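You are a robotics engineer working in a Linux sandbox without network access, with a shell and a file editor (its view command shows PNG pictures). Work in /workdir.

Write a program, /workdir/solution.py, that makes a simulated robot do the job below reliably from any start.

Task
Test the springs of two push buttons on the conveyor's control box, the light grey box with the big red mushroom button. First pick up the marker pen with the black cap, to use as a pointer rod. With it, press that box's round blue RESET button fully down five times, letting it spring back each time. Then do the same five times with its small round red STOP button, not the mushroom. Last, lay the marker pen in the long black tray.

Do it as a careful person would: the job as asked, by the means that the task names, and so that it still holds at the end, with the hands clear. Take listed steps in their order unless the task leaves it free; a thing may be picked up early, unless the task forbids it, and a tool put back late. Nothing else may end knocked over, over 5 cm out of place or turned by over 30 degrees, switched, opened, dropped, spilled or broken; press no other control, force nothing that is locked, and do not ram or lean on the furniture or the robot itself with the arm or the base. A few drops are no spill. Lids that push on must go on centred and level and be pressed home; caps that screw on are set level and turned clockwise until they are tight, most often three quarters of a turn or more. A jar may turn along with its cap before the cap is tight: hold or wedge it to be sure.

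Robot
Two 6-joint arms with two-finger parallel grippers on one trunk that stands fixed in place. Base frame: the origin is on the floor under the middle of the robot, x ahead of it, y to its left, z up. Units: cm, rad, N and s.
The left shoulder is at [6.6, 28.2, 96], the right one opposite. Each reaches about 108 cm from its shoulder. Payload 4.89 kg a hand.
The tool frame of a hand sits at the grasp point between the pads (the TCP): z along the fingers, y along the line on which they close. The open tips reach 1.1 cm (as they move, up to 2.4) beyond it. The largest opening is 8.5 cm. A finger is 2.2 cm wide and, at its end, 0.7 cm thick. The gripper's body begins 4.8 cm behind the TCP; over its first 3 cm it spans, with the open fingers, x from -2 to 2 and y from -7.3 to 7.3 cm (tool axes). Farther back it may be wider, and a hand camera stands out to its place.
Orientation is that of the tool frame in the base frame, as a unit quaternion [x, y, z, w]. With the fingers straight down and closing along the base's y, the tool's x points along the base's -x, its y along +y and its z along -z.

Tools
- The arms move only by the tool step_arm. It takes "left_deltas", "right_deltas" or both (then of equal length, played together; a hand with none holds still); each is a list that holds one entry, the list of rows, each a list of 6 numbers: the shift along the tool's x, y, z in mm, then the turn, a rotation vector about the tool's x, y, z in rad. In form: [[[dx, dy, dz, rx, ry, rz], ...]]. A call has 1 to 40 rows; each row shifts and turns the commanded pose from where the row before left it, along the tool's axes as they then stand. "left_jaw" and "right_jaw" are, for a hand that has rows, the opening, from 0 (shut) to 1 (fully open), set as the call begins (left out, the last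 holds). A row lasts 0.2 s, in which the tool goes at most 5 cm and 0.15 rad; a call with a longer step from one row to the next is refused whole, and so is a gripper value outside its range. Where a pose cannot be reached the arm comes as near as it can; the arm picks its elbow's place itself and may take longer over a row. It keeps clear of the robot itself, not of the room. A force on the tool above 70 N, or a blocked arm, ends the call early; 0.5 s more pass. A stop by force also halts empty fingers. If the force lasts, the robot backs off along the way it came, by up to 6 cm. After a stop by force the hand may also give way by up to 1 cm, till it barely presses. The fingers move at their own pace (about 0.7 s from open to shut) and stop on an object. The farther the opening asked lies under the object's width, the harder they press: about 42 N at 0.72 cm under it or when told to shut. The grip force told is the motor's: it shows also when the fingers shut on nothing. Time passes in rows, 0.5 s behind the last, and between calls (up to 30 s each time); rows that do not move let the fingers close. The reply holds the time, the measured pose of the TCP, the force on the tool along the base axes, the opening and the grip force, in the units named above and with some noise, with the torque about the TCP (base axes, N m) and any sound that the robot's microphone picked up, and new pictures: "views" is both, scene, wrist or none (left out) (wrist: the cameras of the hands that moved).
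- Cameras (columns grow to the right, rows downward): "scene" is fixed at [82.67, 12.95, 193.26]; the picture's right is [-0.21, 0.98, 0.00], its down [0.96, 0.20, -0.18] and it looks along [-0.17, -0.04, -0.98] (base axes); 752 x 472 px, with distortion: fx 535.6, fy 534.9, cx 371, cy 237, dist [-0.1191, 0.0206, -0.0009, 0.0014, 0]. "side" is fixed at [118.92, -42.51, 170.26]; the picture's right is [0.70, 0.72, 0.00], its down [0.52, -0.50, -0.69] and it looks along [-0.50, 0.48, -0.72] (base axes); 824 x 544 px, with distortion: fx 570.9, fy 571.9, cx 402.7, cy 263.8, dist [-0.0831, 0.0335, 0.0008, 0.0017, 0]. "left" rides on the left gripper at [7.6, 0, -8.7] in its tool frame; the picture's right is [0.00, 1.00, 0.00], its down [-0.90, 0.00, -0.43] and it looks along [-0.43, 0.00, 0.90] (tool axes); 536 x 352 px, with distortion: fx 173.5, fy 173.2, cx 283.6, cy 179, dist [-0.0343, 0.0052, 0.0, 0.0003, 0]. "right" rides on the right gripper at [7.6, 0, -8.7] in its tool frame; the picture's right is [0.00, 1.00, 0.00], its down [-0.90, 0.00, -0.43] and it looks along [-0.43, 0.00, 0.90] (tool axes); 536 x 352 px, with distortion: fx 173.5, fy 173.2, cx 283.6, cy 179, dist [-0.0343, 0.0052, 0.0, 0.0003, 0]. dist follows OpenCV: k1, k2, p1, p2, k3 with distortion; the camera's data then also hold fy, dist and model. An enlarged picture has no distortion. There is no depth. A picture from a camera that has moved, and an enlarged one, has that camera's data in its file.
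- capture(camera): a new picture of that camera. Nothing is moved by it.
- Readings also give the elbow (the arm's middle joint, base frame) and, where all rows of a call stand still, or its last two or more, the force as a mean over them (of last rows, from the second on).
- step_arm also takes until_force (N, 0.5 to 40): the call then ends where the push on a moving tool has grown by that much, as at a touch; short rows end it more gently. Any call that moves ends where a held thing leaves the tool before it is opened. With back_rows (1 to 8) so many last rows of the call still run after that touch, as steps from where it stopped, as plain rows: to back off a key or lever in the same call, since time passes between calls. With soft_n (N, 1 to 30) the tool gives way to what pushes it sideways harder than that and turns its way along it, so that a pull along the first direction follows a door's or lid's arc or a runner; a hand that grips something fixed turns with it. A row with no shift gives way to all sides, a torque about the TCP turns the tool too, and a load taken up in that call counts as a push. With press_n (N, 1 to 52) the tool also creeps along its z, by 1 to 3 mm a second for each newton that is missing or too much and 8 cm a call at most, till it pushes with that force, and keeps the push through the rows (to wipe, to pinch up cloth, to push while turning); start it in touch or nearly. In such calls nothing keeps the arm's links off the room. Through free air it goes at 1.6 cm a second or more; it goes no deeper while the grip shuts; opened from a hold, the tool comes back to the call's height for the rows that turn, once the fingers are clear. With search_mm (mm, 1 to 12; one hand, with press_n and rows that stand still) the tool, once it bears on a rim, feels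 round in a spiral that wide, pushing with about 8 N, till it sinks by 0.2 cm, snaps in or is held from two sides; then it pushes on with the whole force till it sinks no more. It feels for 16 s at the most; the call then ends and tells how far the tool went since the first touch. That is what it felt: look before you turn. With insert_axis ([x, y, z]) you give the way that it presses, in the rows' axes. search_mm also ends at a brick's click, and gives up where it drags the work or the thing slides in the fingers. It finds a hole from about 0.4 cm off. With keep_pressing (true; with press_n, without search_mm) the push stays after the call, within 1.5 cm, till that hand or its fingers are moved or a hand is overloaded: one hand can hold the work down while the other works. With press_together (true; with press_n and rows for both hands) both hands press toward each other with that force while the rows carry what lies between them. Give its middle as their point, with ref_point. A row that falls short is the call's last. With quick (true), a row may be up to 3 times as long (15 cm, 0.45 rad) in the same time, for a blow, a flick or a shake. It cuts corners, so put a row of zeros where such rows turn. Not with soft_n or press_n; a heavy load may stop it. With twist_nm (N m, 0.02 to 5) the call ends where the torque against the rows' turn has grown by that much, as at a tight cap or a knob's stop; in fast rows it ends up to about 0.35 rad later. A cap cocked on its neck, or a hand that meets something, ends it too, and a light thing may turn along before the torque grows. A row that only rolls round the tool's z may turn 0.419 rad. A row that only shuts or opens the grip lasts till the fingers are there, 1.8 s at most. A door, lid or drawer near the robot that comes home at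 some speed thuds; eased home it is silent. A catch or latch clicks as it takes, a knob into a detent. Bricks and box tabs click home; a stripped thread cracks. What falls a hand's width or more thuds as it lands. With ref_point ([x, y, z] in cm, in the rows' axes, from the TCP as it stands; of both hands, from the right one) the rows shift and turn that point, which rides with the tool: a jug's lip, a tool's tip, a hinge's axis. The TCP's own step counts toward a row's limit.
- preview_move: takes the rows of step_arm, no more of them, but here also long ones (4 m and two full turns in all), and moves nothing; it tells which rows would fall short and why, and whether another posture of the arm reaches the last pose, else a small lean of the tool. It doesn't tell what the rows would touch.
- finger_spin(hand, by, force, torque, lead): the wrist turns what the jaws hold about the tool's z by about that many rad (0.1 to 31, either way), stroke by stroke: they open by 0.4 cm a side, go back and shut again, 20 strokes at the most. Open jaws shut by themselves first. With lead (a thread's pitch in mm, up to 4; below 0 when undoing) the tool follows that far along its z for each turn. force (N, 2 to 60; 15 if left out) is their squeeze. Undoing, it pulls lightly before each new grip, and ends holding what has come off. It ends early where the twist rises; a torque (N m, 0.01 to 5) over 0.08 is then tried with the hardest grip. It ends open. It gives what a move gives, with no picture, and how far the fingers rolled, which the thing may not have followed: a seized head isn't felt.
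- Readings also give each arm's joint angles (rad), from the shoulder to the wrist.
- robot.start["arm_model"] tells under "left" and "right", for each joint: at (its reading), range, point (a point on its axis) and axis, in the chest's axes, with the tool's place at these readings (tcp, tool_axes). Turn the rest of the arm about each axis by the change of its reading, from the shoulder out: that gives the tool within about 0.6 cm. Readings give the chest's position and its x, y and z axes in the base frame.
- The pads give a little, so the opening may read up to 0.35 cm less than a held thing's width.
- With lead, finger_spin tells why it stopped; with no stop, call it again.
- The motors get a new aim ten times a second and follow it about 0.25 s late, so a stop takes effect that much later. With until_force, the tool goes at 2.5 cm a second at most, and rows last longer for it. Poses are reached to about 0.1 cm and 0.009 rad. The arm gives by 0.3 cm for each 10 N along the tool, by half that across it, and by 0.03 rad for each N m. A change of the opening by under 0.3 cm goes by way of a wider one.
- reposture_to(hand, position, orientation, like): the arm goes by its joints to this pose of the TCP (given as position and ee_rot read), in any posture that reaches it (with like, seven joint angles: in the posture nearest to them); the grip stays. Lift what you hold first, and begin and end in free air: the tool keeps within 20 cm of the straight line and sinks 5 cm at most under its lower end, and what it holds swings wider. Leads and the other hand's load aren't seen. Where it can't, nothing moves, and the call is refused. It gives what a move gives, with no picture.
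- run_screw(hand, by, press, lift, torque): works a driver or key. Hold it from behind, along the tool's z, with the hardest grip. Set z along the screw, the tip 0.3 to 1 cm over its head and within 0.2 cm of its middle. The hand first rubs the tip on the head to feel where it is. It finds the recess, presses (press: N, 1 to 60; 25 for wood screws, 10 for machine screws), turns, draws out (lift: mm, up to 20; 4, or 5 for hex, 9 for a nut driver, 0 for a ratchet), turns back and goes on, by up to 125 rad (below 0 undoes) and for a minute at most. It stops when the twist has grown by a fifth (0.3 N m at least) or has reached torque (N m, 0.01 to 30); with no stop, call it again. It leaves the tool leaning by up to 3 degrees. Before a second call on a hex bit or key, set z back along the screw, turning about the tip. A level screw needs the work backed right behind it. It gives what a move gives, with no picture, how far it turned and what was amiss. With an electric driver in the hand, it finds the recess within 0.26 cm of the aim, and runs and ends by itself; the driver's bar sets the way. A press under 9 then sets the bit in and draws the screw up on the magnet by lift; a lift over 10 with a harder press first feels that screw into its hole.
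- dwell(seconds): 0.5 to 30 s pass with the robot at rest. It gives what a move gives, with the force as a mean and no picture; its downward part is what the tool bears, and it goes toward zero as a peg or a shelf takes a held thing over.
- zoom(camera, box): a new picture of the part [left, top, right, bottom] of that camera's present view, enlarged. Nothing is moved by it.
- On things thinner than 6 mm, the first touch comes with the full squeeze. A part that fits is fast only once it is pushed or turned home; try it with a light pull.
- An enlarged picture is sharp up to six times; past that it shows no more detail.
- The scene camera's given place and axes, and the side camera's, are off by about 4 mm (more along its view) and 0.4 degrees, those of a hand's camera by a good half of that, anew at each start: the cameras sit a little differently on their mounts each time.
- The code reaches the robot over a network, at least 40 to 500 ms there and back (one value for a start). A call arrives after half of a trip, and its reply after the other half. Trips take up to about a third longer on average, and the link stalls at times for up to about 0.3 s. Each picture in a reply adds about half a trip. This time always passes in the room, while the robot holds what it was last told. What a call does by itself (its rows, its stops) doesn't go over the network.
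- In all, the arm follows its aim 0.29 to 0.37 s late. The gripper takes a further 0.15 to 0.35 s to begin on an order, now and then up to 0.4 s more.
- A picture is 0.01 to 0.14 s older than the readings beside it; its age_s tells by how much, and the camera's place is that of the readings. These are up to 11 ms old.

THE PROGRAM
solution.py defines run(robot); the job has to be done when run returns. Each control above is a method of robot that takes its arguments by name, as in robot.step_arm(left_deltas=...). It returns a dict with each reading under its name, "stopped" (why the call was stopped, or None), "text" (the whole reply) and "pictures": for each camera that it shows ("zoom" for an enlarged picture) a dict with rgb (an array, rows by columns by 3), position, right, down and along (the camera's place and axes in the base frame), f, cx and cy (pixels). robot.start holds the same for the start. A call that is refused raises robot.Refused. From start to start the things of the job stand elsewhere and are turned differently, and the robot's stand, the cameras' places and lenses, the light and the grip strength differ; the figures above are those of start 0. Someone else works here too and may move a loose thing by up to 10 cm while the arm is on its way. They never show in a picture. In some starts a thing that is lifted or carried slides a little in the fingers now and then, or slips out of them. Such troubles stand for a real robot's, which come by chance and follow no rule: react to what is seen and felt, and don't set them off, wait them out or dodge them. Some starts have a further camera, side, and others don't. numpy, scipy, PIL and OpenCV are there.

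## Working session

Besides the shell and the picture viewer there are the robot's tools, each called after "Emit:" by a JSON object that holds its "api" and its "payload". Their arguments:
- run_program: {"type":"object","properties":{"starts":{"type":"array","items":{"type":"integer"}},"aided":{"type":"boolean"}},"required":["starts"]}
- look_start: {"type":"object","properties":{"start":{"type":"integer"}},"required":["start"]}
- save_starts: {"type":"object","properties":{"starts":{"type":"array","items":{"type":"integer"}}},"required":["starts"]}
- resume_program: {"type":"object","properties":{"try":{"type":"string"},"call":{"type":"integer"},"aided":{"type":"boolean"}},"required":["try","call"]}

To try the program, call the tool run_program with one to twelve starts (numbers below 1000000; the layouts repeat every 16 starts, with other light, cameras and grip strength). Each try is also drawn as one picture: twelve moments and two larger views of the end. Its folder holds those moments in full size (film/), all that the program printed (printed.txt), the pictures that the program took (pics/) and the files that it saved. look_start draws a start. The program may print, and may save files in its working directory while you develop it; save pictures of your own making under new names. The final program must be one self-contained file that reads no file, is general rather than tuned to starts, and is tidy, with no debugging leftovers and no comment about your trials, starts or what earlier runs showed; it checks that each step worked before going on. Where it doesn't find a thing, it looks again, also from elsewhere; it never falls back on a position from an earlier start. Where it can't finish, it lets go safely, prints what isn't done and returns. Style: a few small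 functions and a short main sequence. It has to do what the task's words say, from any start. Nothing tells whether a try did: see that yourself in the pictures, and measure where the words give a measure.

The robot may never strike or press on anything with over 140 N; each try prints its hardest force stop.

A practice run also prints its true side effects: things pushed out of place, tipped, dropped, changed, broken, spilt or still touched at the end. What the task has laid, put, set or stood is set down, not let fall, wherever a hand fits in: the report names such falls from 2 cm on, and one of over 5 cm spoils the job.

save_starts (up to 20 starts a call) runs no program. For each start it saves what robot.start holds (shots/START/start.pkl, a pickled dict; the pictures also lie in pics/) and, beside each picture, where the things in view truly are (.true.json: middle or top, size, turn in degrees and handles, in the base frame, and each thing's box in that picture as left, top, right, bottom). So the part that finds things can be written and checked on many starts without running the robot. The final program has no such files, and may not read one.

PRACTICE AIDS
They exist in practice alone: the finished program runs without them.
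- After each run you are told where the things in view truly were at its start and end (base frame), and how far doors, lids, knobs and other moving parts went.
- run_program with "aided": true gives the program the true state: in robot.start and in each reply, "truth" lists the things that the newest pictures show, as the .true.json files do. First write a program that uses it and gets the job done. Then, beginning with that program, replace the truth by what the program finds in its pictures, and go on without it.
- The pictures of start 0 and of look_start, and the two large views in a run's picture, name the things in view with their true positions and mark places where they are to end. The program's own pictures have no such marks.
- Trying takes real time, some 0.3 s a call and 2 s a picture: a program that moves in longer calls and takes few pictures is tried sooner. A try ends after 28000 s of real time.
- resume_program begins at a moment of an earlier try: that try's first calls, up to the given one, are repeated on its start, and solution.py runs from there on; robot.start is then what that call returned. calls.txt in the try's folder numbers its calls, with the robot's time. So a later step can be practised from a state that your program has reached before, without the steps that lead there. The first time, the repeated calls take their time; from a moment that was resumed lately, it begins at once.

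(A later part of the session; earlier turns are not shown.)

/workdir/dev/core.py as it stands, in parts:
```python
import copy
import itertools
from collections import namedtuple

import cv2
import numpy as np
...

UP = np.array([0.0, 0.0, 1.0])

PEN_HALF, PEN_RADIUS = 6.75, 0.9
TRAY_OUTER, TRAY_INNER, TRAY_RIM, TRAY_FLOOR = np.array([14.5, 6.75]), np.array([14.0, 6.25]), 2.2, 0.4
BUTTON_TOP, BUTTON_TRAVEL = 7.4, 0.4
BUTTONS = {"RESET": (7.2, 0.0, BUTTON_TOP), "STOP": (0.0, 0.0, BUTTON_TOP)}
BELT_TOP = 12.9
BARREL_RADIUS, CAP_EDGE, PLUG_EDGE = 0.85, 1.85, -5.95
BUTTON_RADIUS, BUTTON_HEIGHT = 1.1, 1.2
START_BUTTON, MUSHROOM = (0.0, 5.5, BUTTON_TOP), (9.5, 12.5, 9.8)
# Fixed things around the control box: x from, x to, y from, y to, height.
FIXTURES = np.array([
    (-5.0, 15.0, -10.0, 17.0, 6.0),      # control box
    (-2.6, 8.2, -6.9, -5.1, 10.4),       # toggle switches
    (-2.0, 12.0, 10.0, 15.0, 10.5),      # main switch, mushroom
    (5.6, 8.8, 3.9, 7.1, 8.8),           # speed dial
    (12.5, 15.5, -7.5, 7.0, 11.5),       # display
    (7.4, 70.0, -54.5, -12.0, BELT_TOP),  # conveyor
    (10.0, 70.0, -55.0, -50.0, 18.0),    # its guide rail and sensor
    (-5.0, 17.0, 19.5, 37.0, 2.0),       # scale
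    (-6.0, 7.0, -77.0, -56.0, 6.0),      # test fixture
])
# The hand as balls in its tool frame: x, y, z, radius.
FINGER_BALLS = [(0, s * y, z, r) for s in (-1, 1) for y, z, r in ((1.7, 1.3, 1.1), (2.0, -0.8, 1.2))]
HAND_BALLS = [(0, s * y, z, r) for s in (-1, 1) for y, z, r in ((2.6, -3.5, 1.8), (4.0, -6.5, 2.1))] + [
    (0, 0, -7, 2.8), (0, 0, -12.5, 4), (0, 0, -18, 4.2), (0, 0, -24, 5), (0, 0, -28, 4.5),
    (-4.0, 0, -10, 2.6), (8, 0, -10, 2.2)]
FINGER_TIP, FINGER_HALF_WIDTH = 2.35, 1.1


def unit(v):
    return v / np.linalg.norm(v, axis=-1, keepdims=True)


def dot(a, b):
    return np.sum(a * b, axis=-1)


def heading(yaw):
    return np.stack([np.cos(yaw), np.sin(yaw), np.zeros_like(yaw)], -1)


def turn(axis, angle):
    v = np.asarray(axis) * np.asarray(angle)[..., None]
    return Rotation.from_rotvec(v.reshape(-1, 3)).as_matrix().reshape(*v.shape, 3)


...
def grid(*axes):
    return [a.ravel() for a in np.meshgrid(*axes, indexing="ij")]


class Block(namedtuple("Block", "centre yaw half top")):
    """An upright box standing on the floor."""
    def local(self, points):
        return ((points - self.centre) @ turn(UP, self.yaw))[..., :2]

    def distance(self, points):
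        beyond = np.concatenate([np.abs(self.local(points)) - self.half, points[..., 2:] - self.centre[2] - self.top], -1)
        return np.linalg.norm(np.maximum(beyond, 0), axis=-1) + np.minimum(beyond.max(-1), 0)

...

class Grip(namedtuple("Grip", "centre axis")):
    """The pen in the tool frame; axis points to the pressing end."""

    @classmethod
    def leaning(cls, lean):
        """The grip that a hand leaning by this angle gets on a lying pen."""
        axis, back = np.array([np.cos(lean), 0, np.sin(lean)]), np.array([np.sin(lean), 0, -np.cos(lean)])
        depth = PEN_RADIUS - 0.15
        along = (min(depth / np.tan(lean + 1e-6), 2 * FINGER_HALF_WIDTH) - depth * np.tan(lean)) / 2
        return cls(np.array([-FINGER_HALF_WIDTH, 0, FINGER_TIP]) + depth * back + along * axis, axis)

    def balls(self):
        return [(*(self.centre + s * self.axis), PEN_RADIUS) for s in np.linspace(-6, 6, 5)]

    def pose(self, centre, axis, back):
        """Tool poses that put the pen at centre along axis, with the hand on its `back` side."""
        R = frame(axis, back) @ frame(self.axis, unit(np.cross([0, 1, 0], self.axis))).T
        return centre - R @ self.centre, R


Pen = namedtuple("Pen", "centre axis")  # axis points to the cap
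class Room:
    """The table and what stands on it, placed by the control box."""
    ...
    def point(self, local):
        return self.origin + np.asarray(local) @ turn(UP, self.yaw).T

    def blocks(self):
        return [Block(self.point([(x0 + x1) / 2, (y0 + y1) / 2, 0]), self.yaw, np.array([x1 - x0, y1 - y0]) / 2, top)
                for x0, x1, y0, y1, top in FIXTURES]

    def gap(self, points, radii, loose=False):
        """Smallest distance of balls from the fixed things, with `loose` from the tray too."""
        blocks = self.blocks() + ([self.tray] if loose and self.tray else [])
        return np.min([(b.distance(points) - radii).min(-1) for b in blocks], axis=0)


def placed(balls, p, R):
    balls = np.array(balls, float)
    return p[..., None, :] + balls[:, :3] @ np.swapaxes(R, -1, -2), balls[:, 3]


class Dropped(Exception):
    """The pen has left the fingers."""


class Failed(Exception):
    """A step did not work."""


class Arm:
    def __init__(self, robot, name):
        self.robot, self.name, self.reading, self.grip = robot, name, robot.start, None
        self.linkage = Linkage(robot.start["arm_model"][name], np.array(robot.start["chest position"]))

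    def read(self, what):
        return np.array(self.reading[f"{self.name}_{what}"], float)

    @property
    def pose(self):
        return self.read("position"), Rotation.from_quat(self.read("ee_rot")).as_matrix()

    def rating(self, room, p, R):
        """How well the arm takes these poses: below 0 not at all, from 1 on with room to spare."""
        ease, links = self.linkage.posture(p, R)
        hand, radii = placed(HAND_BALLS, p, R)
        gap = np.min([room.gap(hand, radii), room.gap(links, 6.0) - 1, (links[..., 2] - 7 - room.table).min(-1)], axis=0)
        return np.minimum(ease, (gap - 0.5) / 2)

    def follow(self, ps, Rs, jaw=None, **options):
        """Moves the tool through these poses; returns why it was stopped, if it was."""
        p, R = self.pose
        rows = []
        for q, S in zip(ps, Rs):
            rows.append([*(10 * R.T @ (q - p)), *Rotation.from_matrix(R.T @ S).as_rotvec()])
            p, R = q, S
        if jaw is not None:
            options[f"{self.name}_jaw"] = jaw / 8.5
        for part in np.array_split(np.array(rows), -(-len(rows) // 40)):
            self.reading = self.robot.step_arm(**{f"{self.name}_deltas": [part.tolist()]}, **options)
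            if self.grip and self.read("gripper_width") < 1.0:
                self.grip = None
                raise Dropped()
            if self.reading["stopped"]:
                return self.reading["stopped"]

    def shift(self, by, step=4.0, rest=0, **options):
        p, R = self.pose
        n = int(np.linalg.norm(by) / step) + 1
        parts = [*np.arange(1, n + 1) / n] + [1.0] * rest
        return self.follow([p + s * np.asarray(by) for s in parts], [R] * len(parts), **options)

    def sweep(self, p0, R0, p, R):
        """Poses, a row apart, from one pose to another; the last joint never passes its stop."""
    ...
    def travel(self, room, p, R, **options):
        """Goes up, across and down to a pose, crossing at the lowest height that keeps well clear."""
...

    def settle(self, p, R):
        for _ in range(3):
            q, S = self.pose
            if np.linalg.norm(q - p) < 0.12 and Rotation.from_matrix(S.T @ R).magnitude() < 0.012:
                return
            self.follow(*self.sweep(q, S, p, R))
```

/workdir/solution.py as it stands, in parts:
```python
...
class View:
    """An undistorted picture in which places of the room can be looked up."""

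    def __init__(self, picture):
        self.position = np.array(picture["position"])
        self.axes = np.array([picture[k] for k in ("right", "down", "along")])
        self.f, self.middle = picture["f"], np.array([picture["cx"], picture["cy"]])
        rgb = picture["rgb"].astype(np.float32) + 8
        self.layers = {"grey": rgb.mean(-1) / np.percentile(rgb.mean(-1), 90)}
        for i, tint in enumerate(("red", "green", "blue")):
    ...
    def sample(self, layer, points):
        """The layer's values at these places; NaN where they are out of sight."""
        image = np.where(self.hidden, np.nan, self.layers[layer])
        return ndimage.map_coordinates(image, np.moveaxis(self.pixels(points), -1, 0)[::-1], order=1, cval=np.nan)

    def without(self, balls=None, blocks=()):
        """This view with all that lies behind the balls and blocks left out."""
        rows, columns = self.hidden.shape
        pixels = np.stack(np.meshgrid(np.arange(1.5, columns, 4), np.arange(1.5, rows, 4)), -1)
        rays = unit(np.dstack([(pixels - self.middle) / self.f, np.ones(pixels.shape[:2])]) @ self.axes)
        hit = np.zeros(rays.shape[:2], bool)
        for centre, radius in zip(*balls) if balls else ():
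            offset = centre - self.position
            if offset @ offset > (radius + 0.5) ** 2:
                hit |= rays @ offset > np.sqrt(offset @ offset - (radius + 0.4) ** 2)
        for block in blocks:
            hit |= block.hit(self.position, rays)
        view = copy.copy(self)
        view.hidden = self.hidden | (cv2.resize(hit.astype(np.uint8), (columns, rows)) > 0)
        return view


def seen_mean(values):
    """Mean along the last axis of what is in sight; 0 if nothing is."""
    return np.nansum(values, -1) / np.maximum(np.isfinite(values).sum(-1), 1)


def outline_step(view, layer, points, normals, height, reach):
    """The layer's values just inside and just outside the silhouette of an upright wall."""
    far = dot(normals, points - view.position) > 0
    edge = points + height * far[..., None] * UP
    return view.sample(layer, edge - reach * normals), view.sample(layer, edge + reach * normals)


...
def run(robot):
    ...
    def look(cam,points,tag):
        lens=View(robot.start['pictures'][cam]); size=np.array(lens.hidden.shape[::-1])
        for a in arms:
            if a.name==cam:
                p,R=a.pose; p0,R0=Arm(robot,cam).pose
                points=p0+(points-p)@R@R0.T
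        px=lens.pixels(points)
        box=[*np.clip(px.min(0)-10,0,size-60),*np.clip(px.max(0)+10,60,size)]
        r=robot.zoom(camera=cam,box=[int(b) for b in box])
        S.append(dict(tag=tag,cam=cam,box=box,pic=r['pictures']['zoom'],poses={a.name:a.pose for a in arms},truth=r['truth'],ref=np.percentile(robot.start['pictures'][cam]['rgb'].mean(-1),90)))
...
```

```bash
cd /workdir/dev && cp vision.py vision_old.py && cat > vision.py <<'E'


class View:
    """An undistorted picture in which places of the room can be looked up."""

    def __init__(self, picture):
        self.position = np.array(picture["position"], float)
        self.axes = np.array([picture[k] for k in ("right", "down", "along")])
        self.f, self.middle = picture["f"], np.array([picture["cx"], picture["cy"]])
        rgb = picture["rgb"].astype(np.float32) + 8
        grey = rgb.mean(-1)
        cool = np.maximum(2 * rgb[..., 2] - rgb[..., 0], 0.7 * grey)  # lifts the bluish belt off the tray
        self.layers = {"grey": grey / np.percentile(grey, 90), "cool": cool / np.percentile(cool, 90)}
        for i, tint in enumerate(("red", "green", "blue")):
            self.layers[tint] = np.clip(np.log(rgb[..., i] / np.delete(rgb, i, -1).max(-1)), 0, 0.5)

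    def pixels(self, points):
        q = (points - self.position) @ self.axes.T
        return self.middle + self.f * q[..., :2] / np.maximum(q[..., 2:], 0.1)

    def sample(self, layer, points):
        """The layer's values at these places; NaN where they are out of sight."""
        return ndimage.map_coordinates(self.layers[layer], np.moveaxis(self.pixels(points), -1, 0)[::-1], order=1, cval=np.nan)

    def without(self, balls=((), ()), blocks=()):
        """This view with all that lies behind the balls and blocks left out."""
        rows, columns = self.layers["grey"].shape
        pixels = np.stack(np.meshgrid(np.arange(1.5, columns, 4), np.arange(1.5, rows, 4)), -1)
        rays = unit(np.dstack([(pixels - self.middle) / self.f, np.ones(pixels.shape[:2])]) @ self.axes)
        hit = np.zeros(rays.shape[:2], bool)
        for centre, radius in zip(*balls):
            offset = centre - self.position
            if norm(offset) > radius + 0.5:
                hit |= rays @ offset > np.sqrt(offset @ offset - (radius + 0.4) ** 2)
        for block in blocks:
            hit |= block.hit(self.position, rays)
        hidden = cv2.resize(hit.astype(np.uint8), (columns, rows)) > 0
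        view = copy.copy(self)
        view.layers = {name: np.where(hidden, np.nan, layer) for name, layer in self.layers.items()}
        return view


def seen_mean(values):
    """Mean along the last axis of what is in sight; 0 if nothing is."""
    return np.nansum(values, -1) / np.maximum(np.isfinite(values).sum(-1), 1)


def contrast(bright, dark, full):
    return np.tanh((bright - dark) / (bright + dark) / full)


def outline(view, layer, points, normals, height, reach):
    """The layer's values just inside and just outside the silhouette of an upright wall."""
    far = dot(normals, points - view.position) > 0
    edge = points + height * far[..., None] * UP
    return view.sample(layer, edge - reach * normals), view.sample(layer, edge + reach * normals)


def box_match(view, x, reach):
    """How well control boxes at x, y, table height, yaw fit the picture (1 at best)."""
    R = turn(UP, x[:, 3])
    normals = heading(np.linspace(0, 2 * np.pi, 16, endpoint=False) + x[:, 3:])
    steps = []
    for tint, name in (("red", "STOP"), ("blue", "RESET"), ("green", "START")):
        foot = x[:, :3] + R @ BUTTONS[name] - BUTTON_HEIGHT * UP
        inside, outside = outline(view, tint, foot[:, None] + BUTTON_RADIUS * normals, normals, BUTTON_HEIGHT, reach)
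        steps.append(2 * np.nan_to_num(inside - outside).mean(-1))
    mushroom = np.nan_to_num(view.sample("red", x[:, :3] + R @ MUSHROOM), nan=0.25)
    return (np.mean(steps, 0) + np.min(steps, 0)) / 2 - 2 * np.maximum(0.3 - mushroom, 0)


def tray_match(view, x, reach):
    """How well trays at x, y, z, yaw fit the picture (1 at best)."""
    rim = np.array([(a, s, 0, s) for a in np.linspace(-0.88, 0.88, 10) for s in (-1, 1)]
                   + [(s, a, s, 0) for a in np.linspace(-0.75, 0.75, 6) for s in (-1, 1)])
    axes = np.swapaxes(turn(UP, x[:, 3]), 1, 2)[:, :2]
    points, normals = x[:, None, :3] + rim[:, :2] * TRAY_OUTER @ axes, rim[:, 2:] @ axes

    def grey(inward, height):
        return view.sample("grey", points - inward * normals + height * UP)

    inside, outside = outline(view, "cool", points, normals, TRAY_RIM, reach)
    floor = grey(2.2, TRAY_FLOOR)
    fit = 0.6 * contrast(outside, inside, 0.2) - 3 * np.maximum(inside - 0.6, 0)
    if reach < 0.8:
        wall = np.minimum(grey(0.65, 1.4), grey(0, 1.4))
        fit += 0.4 * np.nan_to_num(contrast(np.minimum(grey(0.2, TRAY_RIM), floor), wall, 0.1))
    uneven = np.clip(np.abs(np.log(floor[:, 2:] / floor[:, :-2])) - 0.08, 0, 0.5)
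    return (np.nansum(fit, -1) / (0.8 * np.isfinite(fit).sum(-1) + 0.2 * len(rim))
            - 2 * seen_mean(np.clip(floor - 0.6, 0, 0.25)) - seen_mean(uneven))


def pen_match(view, centre, axis, reach, bare=(-PEN_HALF, PEN_HALF)):
    """How well pens with their caps along axis fit the picture (1 at best); `bare` is the part free of fingers."""
    side = unit(np.cross(axis, centre - view.position))
    axes = np.stack([axis, side, np.cross(axis, side)], 1)

    def grey(along, across, radius=0.0):
        s, t = np.broadcast_arrays(np.array(along, float)[:, None], np.array(across, float))
        places = np.stack([s, t, np.sqrt(np.maximum(radius**2 - t**2, 0))], -1).reshape(-1, 3)
        return view.sample("grey", centre[:, None] + places @ axes).reshape(len(centre), *s.shape)

    def edge(at, toward, radius, full):
        pair = grey([at + toward * reach, at - toward * reach], np.linspace(-0.6, 0.6, 5) * radius, radius)
        return seen_mean(contrast(pair[:, 0], pair[:, 1], full))

    def flanks(along, radius):
        pairs = grey(along, [-radius - reach, -radius + reach, radius + reach, radius - reach])
        return contrast(pairs[..., ::2], pairs[..., 1::2], 0.3).reshape(len(centre), -1)

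    barrel, cap = (s[(s > bare[0]) & (s < bare[1])] for s in (np.linspace(PLUG_EDGE + 0.7, CAP_EDGE - 0.7, 7),
                                                              np.linspace(CAP_EDGE + 0.7, PEN_HALF - 1, 5)))
    shade = (seen_mean(np.clip(grey(barrel, [-0.35, 0, 0.35], PEN_RADIUS).max(-1) - 0.7, -0.3, 0))
             + seen_mean(np.clip(0.45 - grey(cap, [-0.35, 0, 0.35], PEN_RADIUS).min(-1), -0.3, 0)))
    sides = seen_mean(flanks(cap, PEN_RADIUS)) + seen_mean(np.abs(flanks(barrel, BARREL_RADIUS)))
    bands = edge(CAP_EDGE, -1, PEN_RADIUS, 0.6) + (bare[0] < PLUG_EDGE) * edge(PLUG_EDGE, 1, BARREL_RADIUS, 0.6)
    ends = sum(edge(end * PEN_HALF, end, END_RADIUS, 0.3) for end in (-1, 1) if end * PEN_HALF in bare)
    return (2 * bands + 2 * sides + ends) / 10 + 3 * shade


def refine(match, x, spread, reach):
    """The best match near x: (score, x)."""
    random, mixing = np.random.default_rng(0), np.diag(spread)
    for _ in range(12):
        trials = np.vstack([x, x + random.normal(size=(400, len(x))) @ mixing])
        elite = trials[np.argsort(-match(trials, reach))[:30]]
        x = elite[:8].mean(0)
        mixing = np.linalg.cholesky(1.3 * np.cov(elite.T) + 0.15 * mixing.T @ mixing + 1e-12 * np.eye(len(x))).T
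    return match(x[None], reach)[0], x


def search(match, trials, spread, reaches):
    """Lets the best trials climb, judging edges over ever shorter reaches: (score, x) of the winner."""
    def scores(x, reach):
        return np.concatenate([match(part, reach) for part in np.array_split(x, len(x) // 3000 + 1)])

    if not len(trials):
        return -np.inf, None
    random, spread = np.random.default_rng(0), np.array(spread)
    x = trials[np.argsort(-scores(trials, reaches[0]))[:300]]
    for shrink, reach in zip(np.geomspace(1, 0.3, 6), np.geomspace(*reaches, 6)):
        steps = np.pad(random.normal(size=(len(x), 30, len(spread))), ((0, 0), (1, 0), (0, 0)))
        family = x[:, None] + steps * spread * shrink
        score = scores(np.concatenate(family), reach).reshape(len(x), -1)
        x = family[np.arange(len(x)), score.argmax(1)][np.argsort(-score.max(1))[:int(0.6 * len(x)) + 1]]
    return refine(match, x[0], 0.5 * spread, reaches[1])


def with_yaws(places, degrees):
    return np.column_stack([np.repeat(places, len(degrees), 0), np.tile(np.radians(degrees), len(places))])


def see_box(view, near=None):
    """The room as placed by the control box: (score, Room)."""
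    if near:
        places = near.origin + np.stack(grid(*[np.arange(-3, 3.1, 0.5)] * 3), -1)
    else:
        places = np.stack(grid(np.arange(40, 120, 0.6), np.arange(-60, 60, 0.6), np.arange(68, 93, 4.0)), -1)
    places = places[view.sample("red", places + BUTTON_TOP * UP) > 0.25]
    score, x = search(partial(box_match, view), with_yaws(places, np.arange(-45, 46, 9)), [0.3, 0.3, 1, 0.05], (0.7, 0.2 if near else 0.35))
    return score, x is not None and Room(x[:3], x[3])


def see_tray(view, room, near=None):
    """The tray, on the table or on top of the conveyor: (score, Block)."""
    found, conveyor = [], room.blocks()["conveyor"]
    for level, seen in ((0, view.without(blocks=room.blocks().values())), (CONVEYOR_TOP, view)):
        places = room.point(np.stack(grid(np.arange(-34, 44, 1.5), np.arange(-62, 26, 1.5), [level]), -1))
        keep = conveyor.beyond(places) < 2 if level else conveyor.beyond(places) > -6
        if near:
            keep &= norm(places - near.centre) < 12
        places = places[keep & ~(seen.sample("cool", places) > 0.8)]
        found.append(search(partial(tray_match, seen), with_yaws(places, np.arange(0, 180, 7.5)), [0.6, 0.6, 0, 0.05], (1, 0.3)))
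    score, x = max(found, key=lambda f: f[0])
    return score, x is not None and Block(x[:3], x[3], TRAY_OUTER, TRAY_RIM)


def see_pen(view, room, near=None):
    """The pen where it lies: (score, Pen). A close view of a pen `near` another place also gives its height and slope."""
    def axis(x):
        return heading(x[..., 3]) * np.cos(x[..., 4:]) + UP * np.sin(x[..., 4:])

    def match(x, reach):
        aloft = np.abs(x[:, 2] - room.surface(x[:, :3]) - PEN_RADIUS)
        return pen_match(view, x[:, :3], axis(x), reach) - 0.06 * np.tanh(aloft) - 0.3 * np.abs(x[:, 4])

    places = room.point(np.stack(grid(np.arange(-38, 40, 0.6), np.arange(-70, 45, 0.6), [0]), -1))
    places[:, 2] = room.surface(places) + PEN_RADIUS
    if near:
        places = places[norm((places - near.centre)[:, :2]) < 13]
    trials = with_yaws(places[view.sample("grey", places) > 0.5], np.arange(0, 360, 7.5))
    trials = np.pad(trials[view.sample("grey", trials[:, :3] + 4 * heading(trials[:, 3])) < 0.5], ((0, 0), (0, 1)))
    spread = [0.3, 0.3, 0.6, 0.05, 0.06] if near else [0.3, 0.3, 0, 0.05, 0]
    score, x = search(match, trials, spread, (0.5, 0.15 if near else 0.3))
    return score, x is not None and Pen(x[:3], axis(x))


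def see_grip(view, pose, grip):
    """How the pen now sits in the fingers: (score, Grip)."""
    (p, R), across = pose, np.array([0.0, 1.0, 0.0])
    back = np.cross(across, grip.axis)
    slide = (grip.centre - PINCH) @ grip.axis
    pivot = grip.centre - slide * grip.axis

    def pens(x):
        axis = turn(across, x[:, 2]) @ grip.axis
        return pivot + x[:, 1:2] * back + x[:, :1] * axis, axis

    def match(x, reach):
        centre, axis = pens(x)
        centre, axis = centre + x[:, 3:4] * across, unit(axis + x[:, 4:] * across)
        fit = pen_match(view, p + centre @ R.T, grip.end * axis @ R.T, reach, sorted([grip.end * 2.3, grip.end * PEN_HALF]))
        return fit - 0.01 * np.sum(((x - [slide, 0, 0, 0, 0]) / [2.0, 0.2, 0.15, 0.3, 0.02]) ** 2, axis=1)

    trials = np.stack(grid(slide + np.arange(-4, 4, 0.2), [0], np.arange(-0.4, 0.41, 0.1), [-0.2, 0, 0.2], [0]), -1)
    score, x = search(match, trials, [0.15, 0.1, 0.04, 0.1, 0.01], (0.3, 0.1))
    centre, axis = pens(x[None])
    return score, Grip(centre[0], axis[0], grip.end)
E
python - <<'E'
s=open('core.py').read()
s=s.replace("from collections import namedtuple\n","from collections import namedtuple\nfrom functools import partial\n")
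a=s.index("UP = np.array"); b=s.index("# The hand as balls")
s=s[:a]+'''UP = np.array([0.0, 0.0, 1.0])
DOWNWARD = np.diag([-1.0, 1.0, -1.0])
CRUISE_HEIGHT = 118.0

# Shapes of the things, in cm. Places along the pen count from its middle toward the cap.
PEN_HALF, PEN_RADIUS, BARREL_RADIUS, END_RADIUS, CAP_EDGE, PLUG_EDGE = 6.75, 0.9, 0.85, 0.6, 1.85, -5.95
TRAY_OUTER, TRAY_INNER, TRAY_RIM, TRAY_FLOOR = np.array([14.5, 6.75]), np.array([14.0, 6.25]), 2.2, 0.4
BUTTON_RADIUS, BUTTON_HEIGHT, BUTTON_TOP, BUTTON_TRAVEL, CONVEYOR_TOP = 1.1, 1.2, 7.4, 0.4, 12.9
# Places at the station count from the table top under the STOP button.
BUTTONS = {"STOP": (0.0, 0.0, BUTTON_TOP), "RESET": (7.2, 0.0, BUTTON_TOP), "START": (0.0, 5.5, BUTTON_TOP)}
MUSHROOM = (9.5, 12.5, 9.8)
FIXTURES = {  # x from, x to, y from, y to, height
    "box": (-5.0, 15.0, -10.0, 17.0, 6.0),
    "toggles": (-2.6, 8.2, -6.9, -5.1, 10.4),
    "main switch and mushroom": (-2.0, 12.0, 10.0, 15.0, 10.5),
    "dial": (5.6, 8.8, 3.9, 7.1, 8.8),
    "display": (12.5, 15.5, -7.5, 7.0, 11.5),
    "conveyor": (7.4, 70.0, -54.5, -12.0, CONVEYOR_TOP),
    "rail": (10.0, 70.0, -55.0, -50.0, 18.0),
    "scale": (-5.0, 17.0, 19.5, 37.0, 2.0),
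    "test rig": (-6.0, 7.0, -77.0, -56.0, 6.0),
}
'''+s[b:]
s=s.replace("FINGER_TIP, FINGER_HALF_WIDTH = 2.35, 1.1\n","FINGER_TIP, FINGER_HALF_WIDTH, PINCH = 2.35, 1.1, np.array([-0.4, 0.0, 1.6])\n")
s=s.replace('''def unit(v):
    return v / np.linalg.norm(v, axis=-1, keepdims=True)
''','''def norm(v):
    return np.linalg.norm(v, axis=-1)


def unit(v):
    return v / norm(v)[..., None]
''')
s=s.replace('''    def distance(self, points):''','''    def beyond(self, points):
        """How far places lie outside its footprint."""
        return (np.abs(self.local(points)) - self.half).max(-1)

    def distance(self, points):''')
s=s.replace('''namedtuple("Grip", "centre axis")):
    """The pen in the tool frame; axis points to the pressing end."""''','''namedtuple("Grip", "centre axis end")):
    """The pen in the tool frame; axis points to the pressing end, which is the cap (end 1) or the tail (-1)."""''')
s=s.replace("def leaning(cls, lean):","def leaning(cls, lean, end=1):").replace("+ along * axis, axis)","+ along * axis, axis, end)")
a=s.index("    def blocks(self):"); b=s.index("def placed(")
s=s[:a]+'''    def blocks(self):
        return {name: Block(self.point([(x0 + x1) / 2, (y0 + y1) / 2, 0]), self.yaw, np.array([x1 - x0, y1 - y0]) / 2, top)
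                for name, (x0, x1, y0, y1, top) in FIXTURES.items()}

    def surface(self, points):
        """The height of what a pen would lie on at these places."""
        floors = [(self.blocks()[name], self.table + top) for name, top in (("box", 6.0), ("conveyor", 10.0), ("scale", 2.0))]
        floors.append((self.tray, self.tray.centre[2] + TRAY_FLOOR))
        return np.max([np.where(block.beyond(points) < 0, top, self.table) for block, top in floors], axis=0)

    def gap(self, points, radii, loose=False):
        """Smallest distance of balls from the fixed things, with `loose` from the tray too."""
        blocks = [*self.blocks().values()] + ([self.tray] if loose and self.tray else [])
        return np.min([(b.distance(points) - radii).min(-1) for b in blocks], axis=0)


'''+s[b:]
s=s.replace('''class Dropped(Exception):
    """The pen has left the fingers."""


class Failed''','''class Failed''').replace("raise Dropped()",'raise Failed("the pen slipped out of the fingers")')
s=s.replace('''    def settle(self, p, R):''','''    def cruise(self, x, y):
        """Goes straight up and then, fingers down, high above everything to this place."""
        p, R = self.pose
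        up, goal = np.array([*p[:2], max(p[2], CRUISE_HEIGHT - 8)]), np.array([x, y, CRUISE_HEIGHT])
        if norm(goal - p) > 2:
            self.follow(*map(np.concatenate, zip(self.sweep(p, R, up, R), self.sweep(up, R, goal, DOWNWARD))))

    def park(self):
        self.cruise(38, 58 * self.side)

    def lower(self, depth, force):
        """Goes gently down by this much at most; says whether it touched something."""
        return bool(self.shift(-depth * UP, step=0.15, until_force=force))

    def settle(self, p, R):''')
s=s.replace('''robot, name, robot.start, None
''','''robot, name, robot.start, None
        self.side = 1 if name == "left" else -1
''')
open('core.py','w').write(s)
E
cat > plan.py <<'E'


Choice = namedtuple("Choice", "score p R")


def best(score, p, R):
    i = np.argmax(score)
    return Choice(score[i], p[i], R[i])


def press_choice(arm, grip, room, button):
    """The best pose with the pen upright on a button."""
    side = np.radians(np.arange(-100, 101, 10.0))
    p, R = grip.pose(room.point(BUTTONS[button]) + PEN_HALF * UP, -UP, -heading(room.yaw + side))
    return best(np.minimum(arm.rating(room, p - BUTTON_TRAVEL * UP, R), 1) - 0.05 * np.abs(side), p, R)


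def lying_poses(grip, centre, axis, bank):
    """Tool poses for a lying pen, the hand banked about the pen's own axis."""
    back = unit(UP - axis[..., 2:] * axis)
    return grip.pose(centre, axis, np.cos(bank)[..., None] * back + np.sin(bank)[..., None] * np.cross(axis, back))


def tray_choice(arm, grip, room):
    """The best pose for laying the pen in the tray."""
    tray = room.tray
    u, v, yaw, bank = grid(np.arange(-9, 9.1, 1.5), np.arange(-4, 4.1, 1.0), np.radians(np.arange(0, 360, 12.0)),
                           np.radians([0, -12, 12, -24, 24]))
    along = np.abs(heading(yaw)[:, :2])
    spare = np.min(TRAY_INNER - np.abs([u, v]).T - PEN_HALF * along - PEN_RADIUS * along[:, ::-1], axis=1)
    u, v, yaw, bank, spare = (a[spare > 0.5] for a in (u, v, yaw, bank, spare))
    centre = tray.centre + np.stack([u, v, np.full_like(u, TRAY_FLOOR + PEN_RADIUS)], -1) @ turn(UP, tray.yaw).T
    p, R = lying_poses(grip, centre, heading(tray.yaw + yaw), bank)
    fingers, radii = placed(FINGER_BALLS[::2], p, R)
    spare = np.minimum(spare, (TRAY_INNER - np.abs(tray.local(fingers))).min((1, 2)) - radii[0])
    if tray.centre[2] < room.table + CONVEYOR_TOP / 2:
        spare = np.minimum(spare, room.gap(*placed(FINGER_BALLS + grip.balls(), p, R)))
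    score = np.minimum(arm.rating(room, p, R), (spare - 0.3) / 1.7)
    return best(np.minimum(score, 1) + 0.02 * np.minimum(spare, 4) - 0.5 * np.abs(bank) - 0.005 * np.abs(u), p, R)


def table_choice(arm, grip, room):
    """The best pose for laying the pen on the free table in front of the box."""
    x, y, yaw = grid(np.arange(-22, -13, 2.0), np.arange(-40, 21, 4.0), np.radians(np.arange(0, 360, 20.0)))
    p, R = lying_poses(grip, room.point(np.stack([x, y, np.full_like(x, PEN_RADIUS)], -1)), heading(yaw), 0 * yaw)
    spare = room.gap(*placed(FINGER_BALLS + grip.balls(), p, R), loose=True)
    return best(np.minimum(np.minimum(arm.rating(room, p, R), spare / 6), 1) - 0.004 * norm(p - arm.pose[0]), p, R)


def pick_choice(arm, grip, room, pen):
    """The best pose for taking the lying pen with this grip."""
    bank = np.radians([0, -8, 8])
    p, R = lying_poses(grip, pen.centre, grip.end * pen.axis, bank)
    hand, radii = placed(HAND_BALLS, p, R)
    score = np.minimum(arm.rating(room, p, R), (room.tray.distance(hand) - radii).min(-1))
    return best(np.minimum(score, 1) - 4 * np.abs(bank), p, R)


def plan_pick(arms, room, pen, buttons):
    """Chooses the arm and the grip with which as much as possible of what is left can be done."""
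    plans = []
    for arm, lean in itertools.product(arms, np.radians([40, 33, 47, 20, 0])):
        grip = Grip.leaning(lean)
        press = min([press_choice(arm, grip, room, b).score for b in buttons] + [1])
        lay = tray_choice(arm, grip, room).score
        for end in (1, -1):
            pick = pick_choice(arm, grip._replace(end=end), room, pen).score
            score = min(pick, press, lay) + 0.3 * pick + 0.1 * end - 0.4 * abs(lean - np.radians(40))
            plans.append(((pick > 0, press > 0, lay > 0, score), arm, grip._replace(end=end)))
    (possible, *_), arm, grip = max(plans, key=lambda plan: plan[0])
    if not possible:
        raise Failed("the pen lies where no hand can take it")
    return arm, grip
E
cat > job.py <<'E'


def around(centre, radius):
    return centre + radius * heading(np.linspace(0, 2 * np.pi, 12, endpoint=False))


class Cell:
    """The robot's arms and cameras, and what they have shown of the room."""

    def __init__(self, robot):
        self.robot, self.room, self.offsets = robot, None, {}
        self.arms = [Arm(robot, "left"), Arm(robot, "right")]

    def look(self, camera, points=None):
        """An enlarged view of these places, or of all that the camera sees."""
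        first = self.robot.start["pictures"][camera]
        size = np.array(first["rgb"].shape[1::-1])
        box = [0, 0, *size]
        if points is not None:
            for arm in self.arms:
                if arm.name == camera:
                    (p, R), (p0, R0) = arm.pose, Arm(self.robot, camera).pose
                    points = p0 + (points - p) @ R @ R0.T
            pixels = View(first).pixels(points)
            box = [*np.clip(pixels.min(0) - 10, 0, size - 60), *np.clip(pixels.max(0) + 10, 60, size)]
        view = View(self.robot.zoom(camera=camera, box=[int(b) for b in box])["pictures"]["zoom"])
        view.position += self.offsets.get(camera, 0)
        return view

    def views(self, points=None):
        """Views from the fixed cameras and then from each hand, with the arms out of the way."""
        for arm in self.arms:
            arm.park()
        for camera in ("scene", "side"):
            if camera in self.robot.start["pictures"]:
                yield camera, self.look(camera, points)
        for arm, x in itertools.product(self.arms, (58, 72)):
            arm.cruise(x, 18 * arm.side)
            view = arm.unhidden(self.look(arm.name))
            arm.park()
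            yield arm.name, view

    def find(self, name, see, enough):
        """Looks from one place after another until the thing shows clearly."""
        bench = self.room.point([(x, y, 0) for x in (-38, 36) for y in (-60, 32)])
        for _, view in self.views(bench):
            score, thing = see(view, self.room)
            if score > enough:
                return thing
        raise Failed(f"the {name} was not found")

    def find_box(self):
        """Finds the control box from afar, measures it from close by and trues the far camera on it."""
        arm, R = self.arms[0], turn([0, -1, 0], 0.35) @ DOWNWARD
        for camera, view in self.views():
            score, rough = see_box(view)
            if score < 0.4:
                continue
            middle = rough.point([3.5, 2.5, BUTTON_TOP])
            arm.travel(rough, middle - 20 * R[:, 2], R)
            score, room = see_box(self.look(arm.name, around(middle, 12)), near=rough)
            if score > 0.5:
                _, x = refine(partial(box_match, view), np.append(room.origin, room.yaw), [0.7, 0.7, 0, 0], 0.35)
                self.offsets = {camera: room.origin - x[:3]} if camera in ("scene", "side") else {}
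                return room
            arm.park()
        raise Failed("the control box was not found")

    def feel_grip(self, arm):
        """Measures how the pen sits in the fingers."""
        p, R = arm.pose
        ends = arm.grip.centre + np.outer([-1, 10], arm.grip.axis)
        score, grip = see_grip(self.look(arm.name, p + np.vstack([ends + (0, y, 0) for y in (-3, 3)]) @ R.T), arm.pose, arm.grip)
        if score < 0.12 or abs((grip.centre - PINCH) @ grip.axis) > 2.5:
            raise Failed("the pen does not sit well in the fingers")
        arm.grip = grip


def lies_in(pen, tray):
    ends = pen.centre + np.outer([-PEN_HALF, PEN_HALF], pen.axis)
    return tray.beyond(ends).max() < 0 and abs(pen.centre[2] - tray.centre[2]) < 4


def approach_pen(cell, pen, buttons):
    """Brings an open hand above the pen, following it if it is moved; returns the arm, its grip and the pen."""
    for _ in range(4):
        arm, grip = plan_pick(cell.arms, cell.room, pen, buttons)
        for other in cell.arms:
            if other is not arm:
                other.park()
        pick = pick_choice(arm, grip, cell.room, pen)
        arm.travel(cell.room, pick.p + 7 * UP, pick.R, jaw=4.0)
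        score, seen = see_pen(cell.look(arm.name, around(pen.centre, 14)), cell.room, near=pen)
        if score < 0.35:
            break
        if norm(seen.centre - pen.centre) < 1.5 and seen.axis @ pen.axis > 0.98:
            return arm, grip, seen
        pen = seen
    raise Failed("the pen was not where it had been seen")


def pick_pen(cell, pen, buttons):
    """Takes the pen by its middle; returns the arm that holds it."""
    arm, grip, pen = approach_pen(cell, pen, buttons)
    pick = pick_choice(arm, grip, cell.room, pen)
    arm.settle(pick.p + 3 * UP, pick.R)
    if arm.lower(4.0, force=4):
        arm.shift(0.18 * UP)
    if arm.pose[0][2] > pick.p[2] + 0.8:
        raise Failed("the fingers met something above the pen")
    arm.grip = grip
    arm.shift(0 * UP, rest=3, jaw=0.0)
    try:
        cell.feel_grip(arm)
    except Failed:
        arm.release()
        raise
    arm.shift(3 * UP, step=2)
    return arm


def aim(cell, arm, button, hover):
    """Brings the pen upright and its tip this far above the middle of the button."""
    goal = cell.room.point(BUTTONS[button]) + hover * UP
    for _ in range(4):
        target = press_choice(arm, arm.grip, cell.room, button)
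        if target.score < 0:
            raise Failed(f"{button} cannot be pressed with this grip")
        if norm(arm.tip - goal) > 3.5:
            arm.travel(cell.room, target.p + hover * UP, target.R)
        arm.settle(target.p + hover * UP, target.R)
        cell.feel_grip(arm)
        if norm(arm.tip - goal) < 0.35 * max(hover, 1):
            return
    raise Failed(f"the pen could not be aimed at {button}")


def push(arm, top):
    """Pushes the pen down until it bears firmly; says whether the button with this top went home."""
    for _ in range(2):
        arm.shift(0 * UP, rest=4, press_n=9, insert_axis=arm.grip.axis.tolist())
        clicked = "click" in str(arm.reading.get("heard"))
        if arm.read("force")[2] > 6:
            return clicked or abs(arm.tip[2] - top + BUTTON_TRAVEL) < 0.35
    return clicked


def press_buttons(cell, arm, presses):
    """Does the presses in their order, striking each off the list once the button has gone home."""
    while presses:
        button = presses[0]
        aim(cell, arm, button, hover=3.0)
        while presses and presses[0] == button:
            aim(cell, arm, button, hover=1.0)
            p, R = arm.pose
            home = push(arm, cell.room.point(BUTTONS[button])[2])
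            if home:
                presses.pop(0)
            arm.settle(p, R)
            if not home or arm.read("force")[2] > 2.5:
                raise Failed(f"{button} did not go down and come back")
        arm.shift(2 * UP)


def set_down(arm, choice):
    """Lowers the pen from just above this pose until it rests, and lets go."""
    arm.settle(choice.p + 3 * UP, choice.R)
    if not arm.lower(4.5, force=3) or arm.pose[0][2] > choice.p[2] + 1.2:
        raise Failed("the pen did not come to rest where it should")
    arm.release()


def lay_in_tray(cell, arm):
    """Lays the pen in the tray, following the tray if it is moved."""
    room = cell.room
    for _ in range(4):
        choice = tray_choice(arm, arm.grip, room)
        if choice.score < 0:
            raise Failed("the tray cannot be reached with this grip")
        arm.travel(room, choice.p + 7 * UP, choice.R)
        view = arm.unhidden(cell.look(arm.name, around(room.tray.centre, 24)))
        score, tray = see_tray(view, room, near=room.tray)
        if score < 0.5 or (norm(tray.centre - room.tray.centre) < 1.5 and abs(np.sin(tray.yaw - room.tray.yaw)) < 0.08):
            return set_down(arm, choice)
        room.tray = tray
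    raise Failed("the tray did not stay in its place")


def free_hands(cell):
    """Puts a pen that is still held on the table and takes the hands away."""
    for arm in cell.arms:
        if arm.grip:
            arm.shift(3 * UP)
            choice = table_choice(arm, arm.grip, cell.room)
            arm.travel(cell.room, choice.p + 3 * UP, choice.R)
            arm.lower(5.0, force=3)
            arm.release()
        arm.park()


def run(robot):
    cell, presses, laid = Cell(robot), ["RESET"] * 5 + ["STOP"] * 5, False
    for _ in range(10):
        try:
            free_hands(cell)
            cell.room = cell.room or cell.find_box()
            cell.room.tray = cell.find("tray", see_tray, 0.35)
            pen = cell.find("pen", see_pen, 0.45)
            if laid and lies_in(pen, cell.room.tray):
                return print("Done.")
            laid = False
            arm = pick_pen(cell, pen, set(presses))
            press_buttons(cell, arm, presses)
            lay_in_tray(cell, arm)
            laid = True
        except (Failed, robot.Refused) as trouble:
            print(f"Trying again: {trouble}")
    with contextlib.suppress(Failed, robot.Refused):
        free_hands(cell)
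    print(f"Not done: presses left {presses}; the pen was not seen to lie in the tray.")
E
python - <<'E'
s=open('core.py').read()
s=s.replace("import copy\n","import contextlib\nimport copy\n")
s=s.replace('''    def rating(self, room, p, R):''','''    @property
    def tip(self):
        p, R = self.pose
        return p + R @ (self.grip.centre + PEN_HALF * self.grip.axis)

    def unhidden(self, view):
        """The part of a view that neither this hand nor its pen covers."""
        return view.without(placed(HAND_BALLS + FINGER_BALLS + (self.grip.balls() if self.grip else []), *self.pose))

    def rating(self, room, p, R):''')
s=s.replace('''    def settle(self, p, R):''','''    def release(self):
        self.grip = None
        self.shift(0 * UP, rest=3, jaw=2.8)
        self.shift(6 * UP, step=2)

    def settle(self, p, R):''')
s=s.replace("np.linspace(-6, 6, 5)]","np.linspace(-6, 6, 9)]")
open('core.py','w').write(s)
E
cat > rec.py <<'E'


# ---- development recorder
import pickle as _pk, time as _tm, traceback as _tb
_LOG=open('log.txt','w'); _S=[]; _T={}
def _log(*a): print(*a,file=_LOG,flush=True)
def _r(v,n=2): return np.round(np.array(v,float),n).tolist()
class _Robot:
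    def __init__(s,r): s.r=r; s.start=r.start; s.Refused=r.Refused; s.n=0; s._t(r.start)
    def _t(s,x):
        for t in x.get('truth') or []: _T[t['name']]=t
        s.clock=x.get('clock',getattr(s,'clock',0))
    def step_arm(s,**k):
        s.n+=1; x=s.r.step_arm(**k); s._t(x); h='left' if 'left_deltas' in k else 'right'
        o={a:b for a,b in k.items() if 'deltas' not in a and a!='insert_axis'}
        if o or x['stopped'] or x.get('heard'):
            t=_T.get('marker pen',{})
            _log(f"  #{s.n} t={x['clock']} {h} {len(k[h+'_deltas'][0])} {o} p={x[h+'_position']} F={x[h+'_force']} w={x[h+'_gripper_width']} {x.get('heard') or ''} {(x['stopped'] or '')[:60]}",t.get('centre',''),[(_T.get(n) or {}).get('now') for n in ('reset button','belt stop button')] if 'press_n' in o else '')
        return x
    def zoom(s,**k):
        s.n+=1; x=s.r.zoom(**k); s._t(x); s.last=dict(n=s.n,cam=k['camera'],pic=x['pictures']['zoom'],truth=dict(_T)); return x
def _true_pen():
    t=_T.get('marker pen')
    if not t: return None
    lo,hi=t['foot_top_z']; return t
def _wrap(name):
    f=globals()[name]
    def g(view,*a,**k):
        t0=_tm.time(); score,th=f(view,*a,**k); txt=''
        if th and _T:
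            if name=='see_box': txt=f"err {_r(th.origin-np.array(_T['belt stop button']['centre'])+[0,0,6.8])} yaw {np.degrees(th.yaw):.1f}"
            if name=='see_tray': t=_T['black parts tray']; txt=f"err {_r(th.centre-t['top']+[0,0,.4])} {(np.degrees(th.yaw)-t['yaw']+90)%180-90:.1f}"
            if name=='see_pen': t=_T['marker pen']; txt=f"err {_r(th.centre-t['centre'])} {(np.degrees(np.arctan2(th.axis[1],th.axis[0]))-t['yaw']+180)%360-180:.1f} pitch {np.degrees(th.axis[2]):.1f} true {t['centre']} {t['yaw']} {t.get('tilt')}"
            if name=='see_grip':
                t=_T['marker pen']; p,R=a[0]; d=th.centre-R.T@(t['centre']-p)
                txt=f"err along {d@th.axis:.2f} back {d@np.cross([0,1,0],th.axis):.2f} y {d[1]:.2f} tilt est {np.degrees(np.arcsin(abs((R@th.axis)[2]))):.1f} true {t.get('tilt')} yaw {t['yaw']}"
        if th:
            if name=='see_box': txt+=f" at {_r(th.origin)}"
            if name=='see_tray': txt+=f" at {_r(th.centre,1)} {np.degrees(th.yaw):.0f}"
            if name=='see_pen': txt+=f" at {_r(th.centre,1)} {_r(th.axis)}"
            if name=='see_grip': txt+=f" | slide {(th.centre-PINCH)@th.axis:.2f} lean {np.degrees(np.arctan2(th.axis[2],th.axis[0])):.1f} end {th.end}"
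        _log(f"#{_RB.last['n']} {name} {_RB.last['cam']} {score:.2f} {txt} ({_tm.time()-t0:.1f}s)")
        _S.append(dict(_RB.last,fn=name,pos=view.position,args=[tuple(x) if isinstance(x,tuple) else dict(origin=x.origin,yaw=x.yaw,tray=x.tray and tuple(x.tray)) for x in (*a,*k.values())]))
        return score,th
    globals()[name]=g
for _n in ('see_box','see_tray','see_pen','see_grip'): _wrap(_n)
_run=run
def print(*a,**k):
    import builtins
    builtins.print(*a,**k)
    if 'file' not in k: builtins.print('>>>',*a,file=_LOG,flush=True)
def run(robot):
    global _RB
    _RB=_Robot(robot)
    try: _run(_RB)
    finally: _pk.dump(_S,open('S.pkl','wb'))
E
cat > build.sh <<'E'
cd /workdir/dev; if [ "$1" = final ]; then cat core.py plan.py vision.py job.py > ../solution.py; else cat core.py plan.py vision.py job.py rec.py > ../solution.py; fi; python -m py_compile ../solution.py && wc -l ../solution.py
E
sh build.sh; python -m pyflakes ../solution.py 2>&1 | head
```

```text
866 ../solution.py
python3.13: No module named pyflakes
```

Emit:
{"api": "run_program", "payload": {"starts": [0], "aided": true}}

```text
start 0: the program ran to its end; ended at 497 s after 198 calls; force stops 0; side effects: none; picture: runs/010_start0/film.png
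truly, at the start (base frame, cm): marker pen middle [66.4, 18.2, 80.9], turned 38.0 degrees; reset button middle [91.2, 16.0, 86.8], slid to -0.0 (shut 0.0, open 0.4); belt stop button middle [84.0, 16.0, 86.8], slid to -0.0 (shut 0.0, open 0.4); black parts tray top [84.0, -19.9, 80.4], turned 127.0 degrees
truly, at the end (base frame, cm): marker pen middle [68.6, -19.6, 81.0], turned -93.0 degrees; reset button middle [91.2, 16.0, 86.8], slid to -0.0 (shut 0.0, open 0.4); belt stop button middle [84.0, 16.0, 86.8], slid to -0.0 (shut 0.0, open 0.4); black parts tray top [84.0, -19.9, 80.4], turned 127.0 degrees; radio module middle [55.4, -45.0, 81.5], turned -90.0 degrees
truly, parts that move: reset button slides from 0 (shut) to 4 (open) mm: -0 at the start, -0 to 4 on the way, -0 at the end; belt stop button slides from 0 (shut) to 4 (open) mm: -0 at the start, -0 to 4 on the way, -0 at the end; belt start button slides from 0 (shut) to 4 (open) mm: -0 at the start, -0 to -0 on the way, -0 at the end; belt direction switch turns from -25 (shut) to 25 (open) degrees: -25 at the start, -25 to -25 on the way, -25 at the end; main switch turns from 0 (shut) to 90 (open) degrees: 90 at the start, 90 to 90 on the way, 90 at the end; belt speed dial turns from 0 (shut) to 180 (open) degrees: 90 at the start, 90 to 90 on the way, 90 at the end; shuttle switch turns from -25 (shut) to 25 (open) degrees: -25 at the start, -25 to -25 on the way, -25 at the end; emergency stop button slides from 0 (shut) to 8 (open) mm: 0 at the start, 0 to 0 on the way, 0 at the end
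Trying again: the pen slipped out of the fingers
Trying again: the tray cannot be reached with this grip
Trying again: the tray cannot be reached with this grip
Trying again: the tray cannot be reached with this grip
Trying again: the tray cannot be reached with this grip
Trying again: the tray cannot be reached with this grip
Trying again: the tray cannot be reached with this grip
Trying again: the pen lies where no hand can take it
Trying again: the pen lies where no hand can take it
Trying again: the pen lies where no hand can take it
Not done: presses left []; the pen was not seen to lie in the tray.
```

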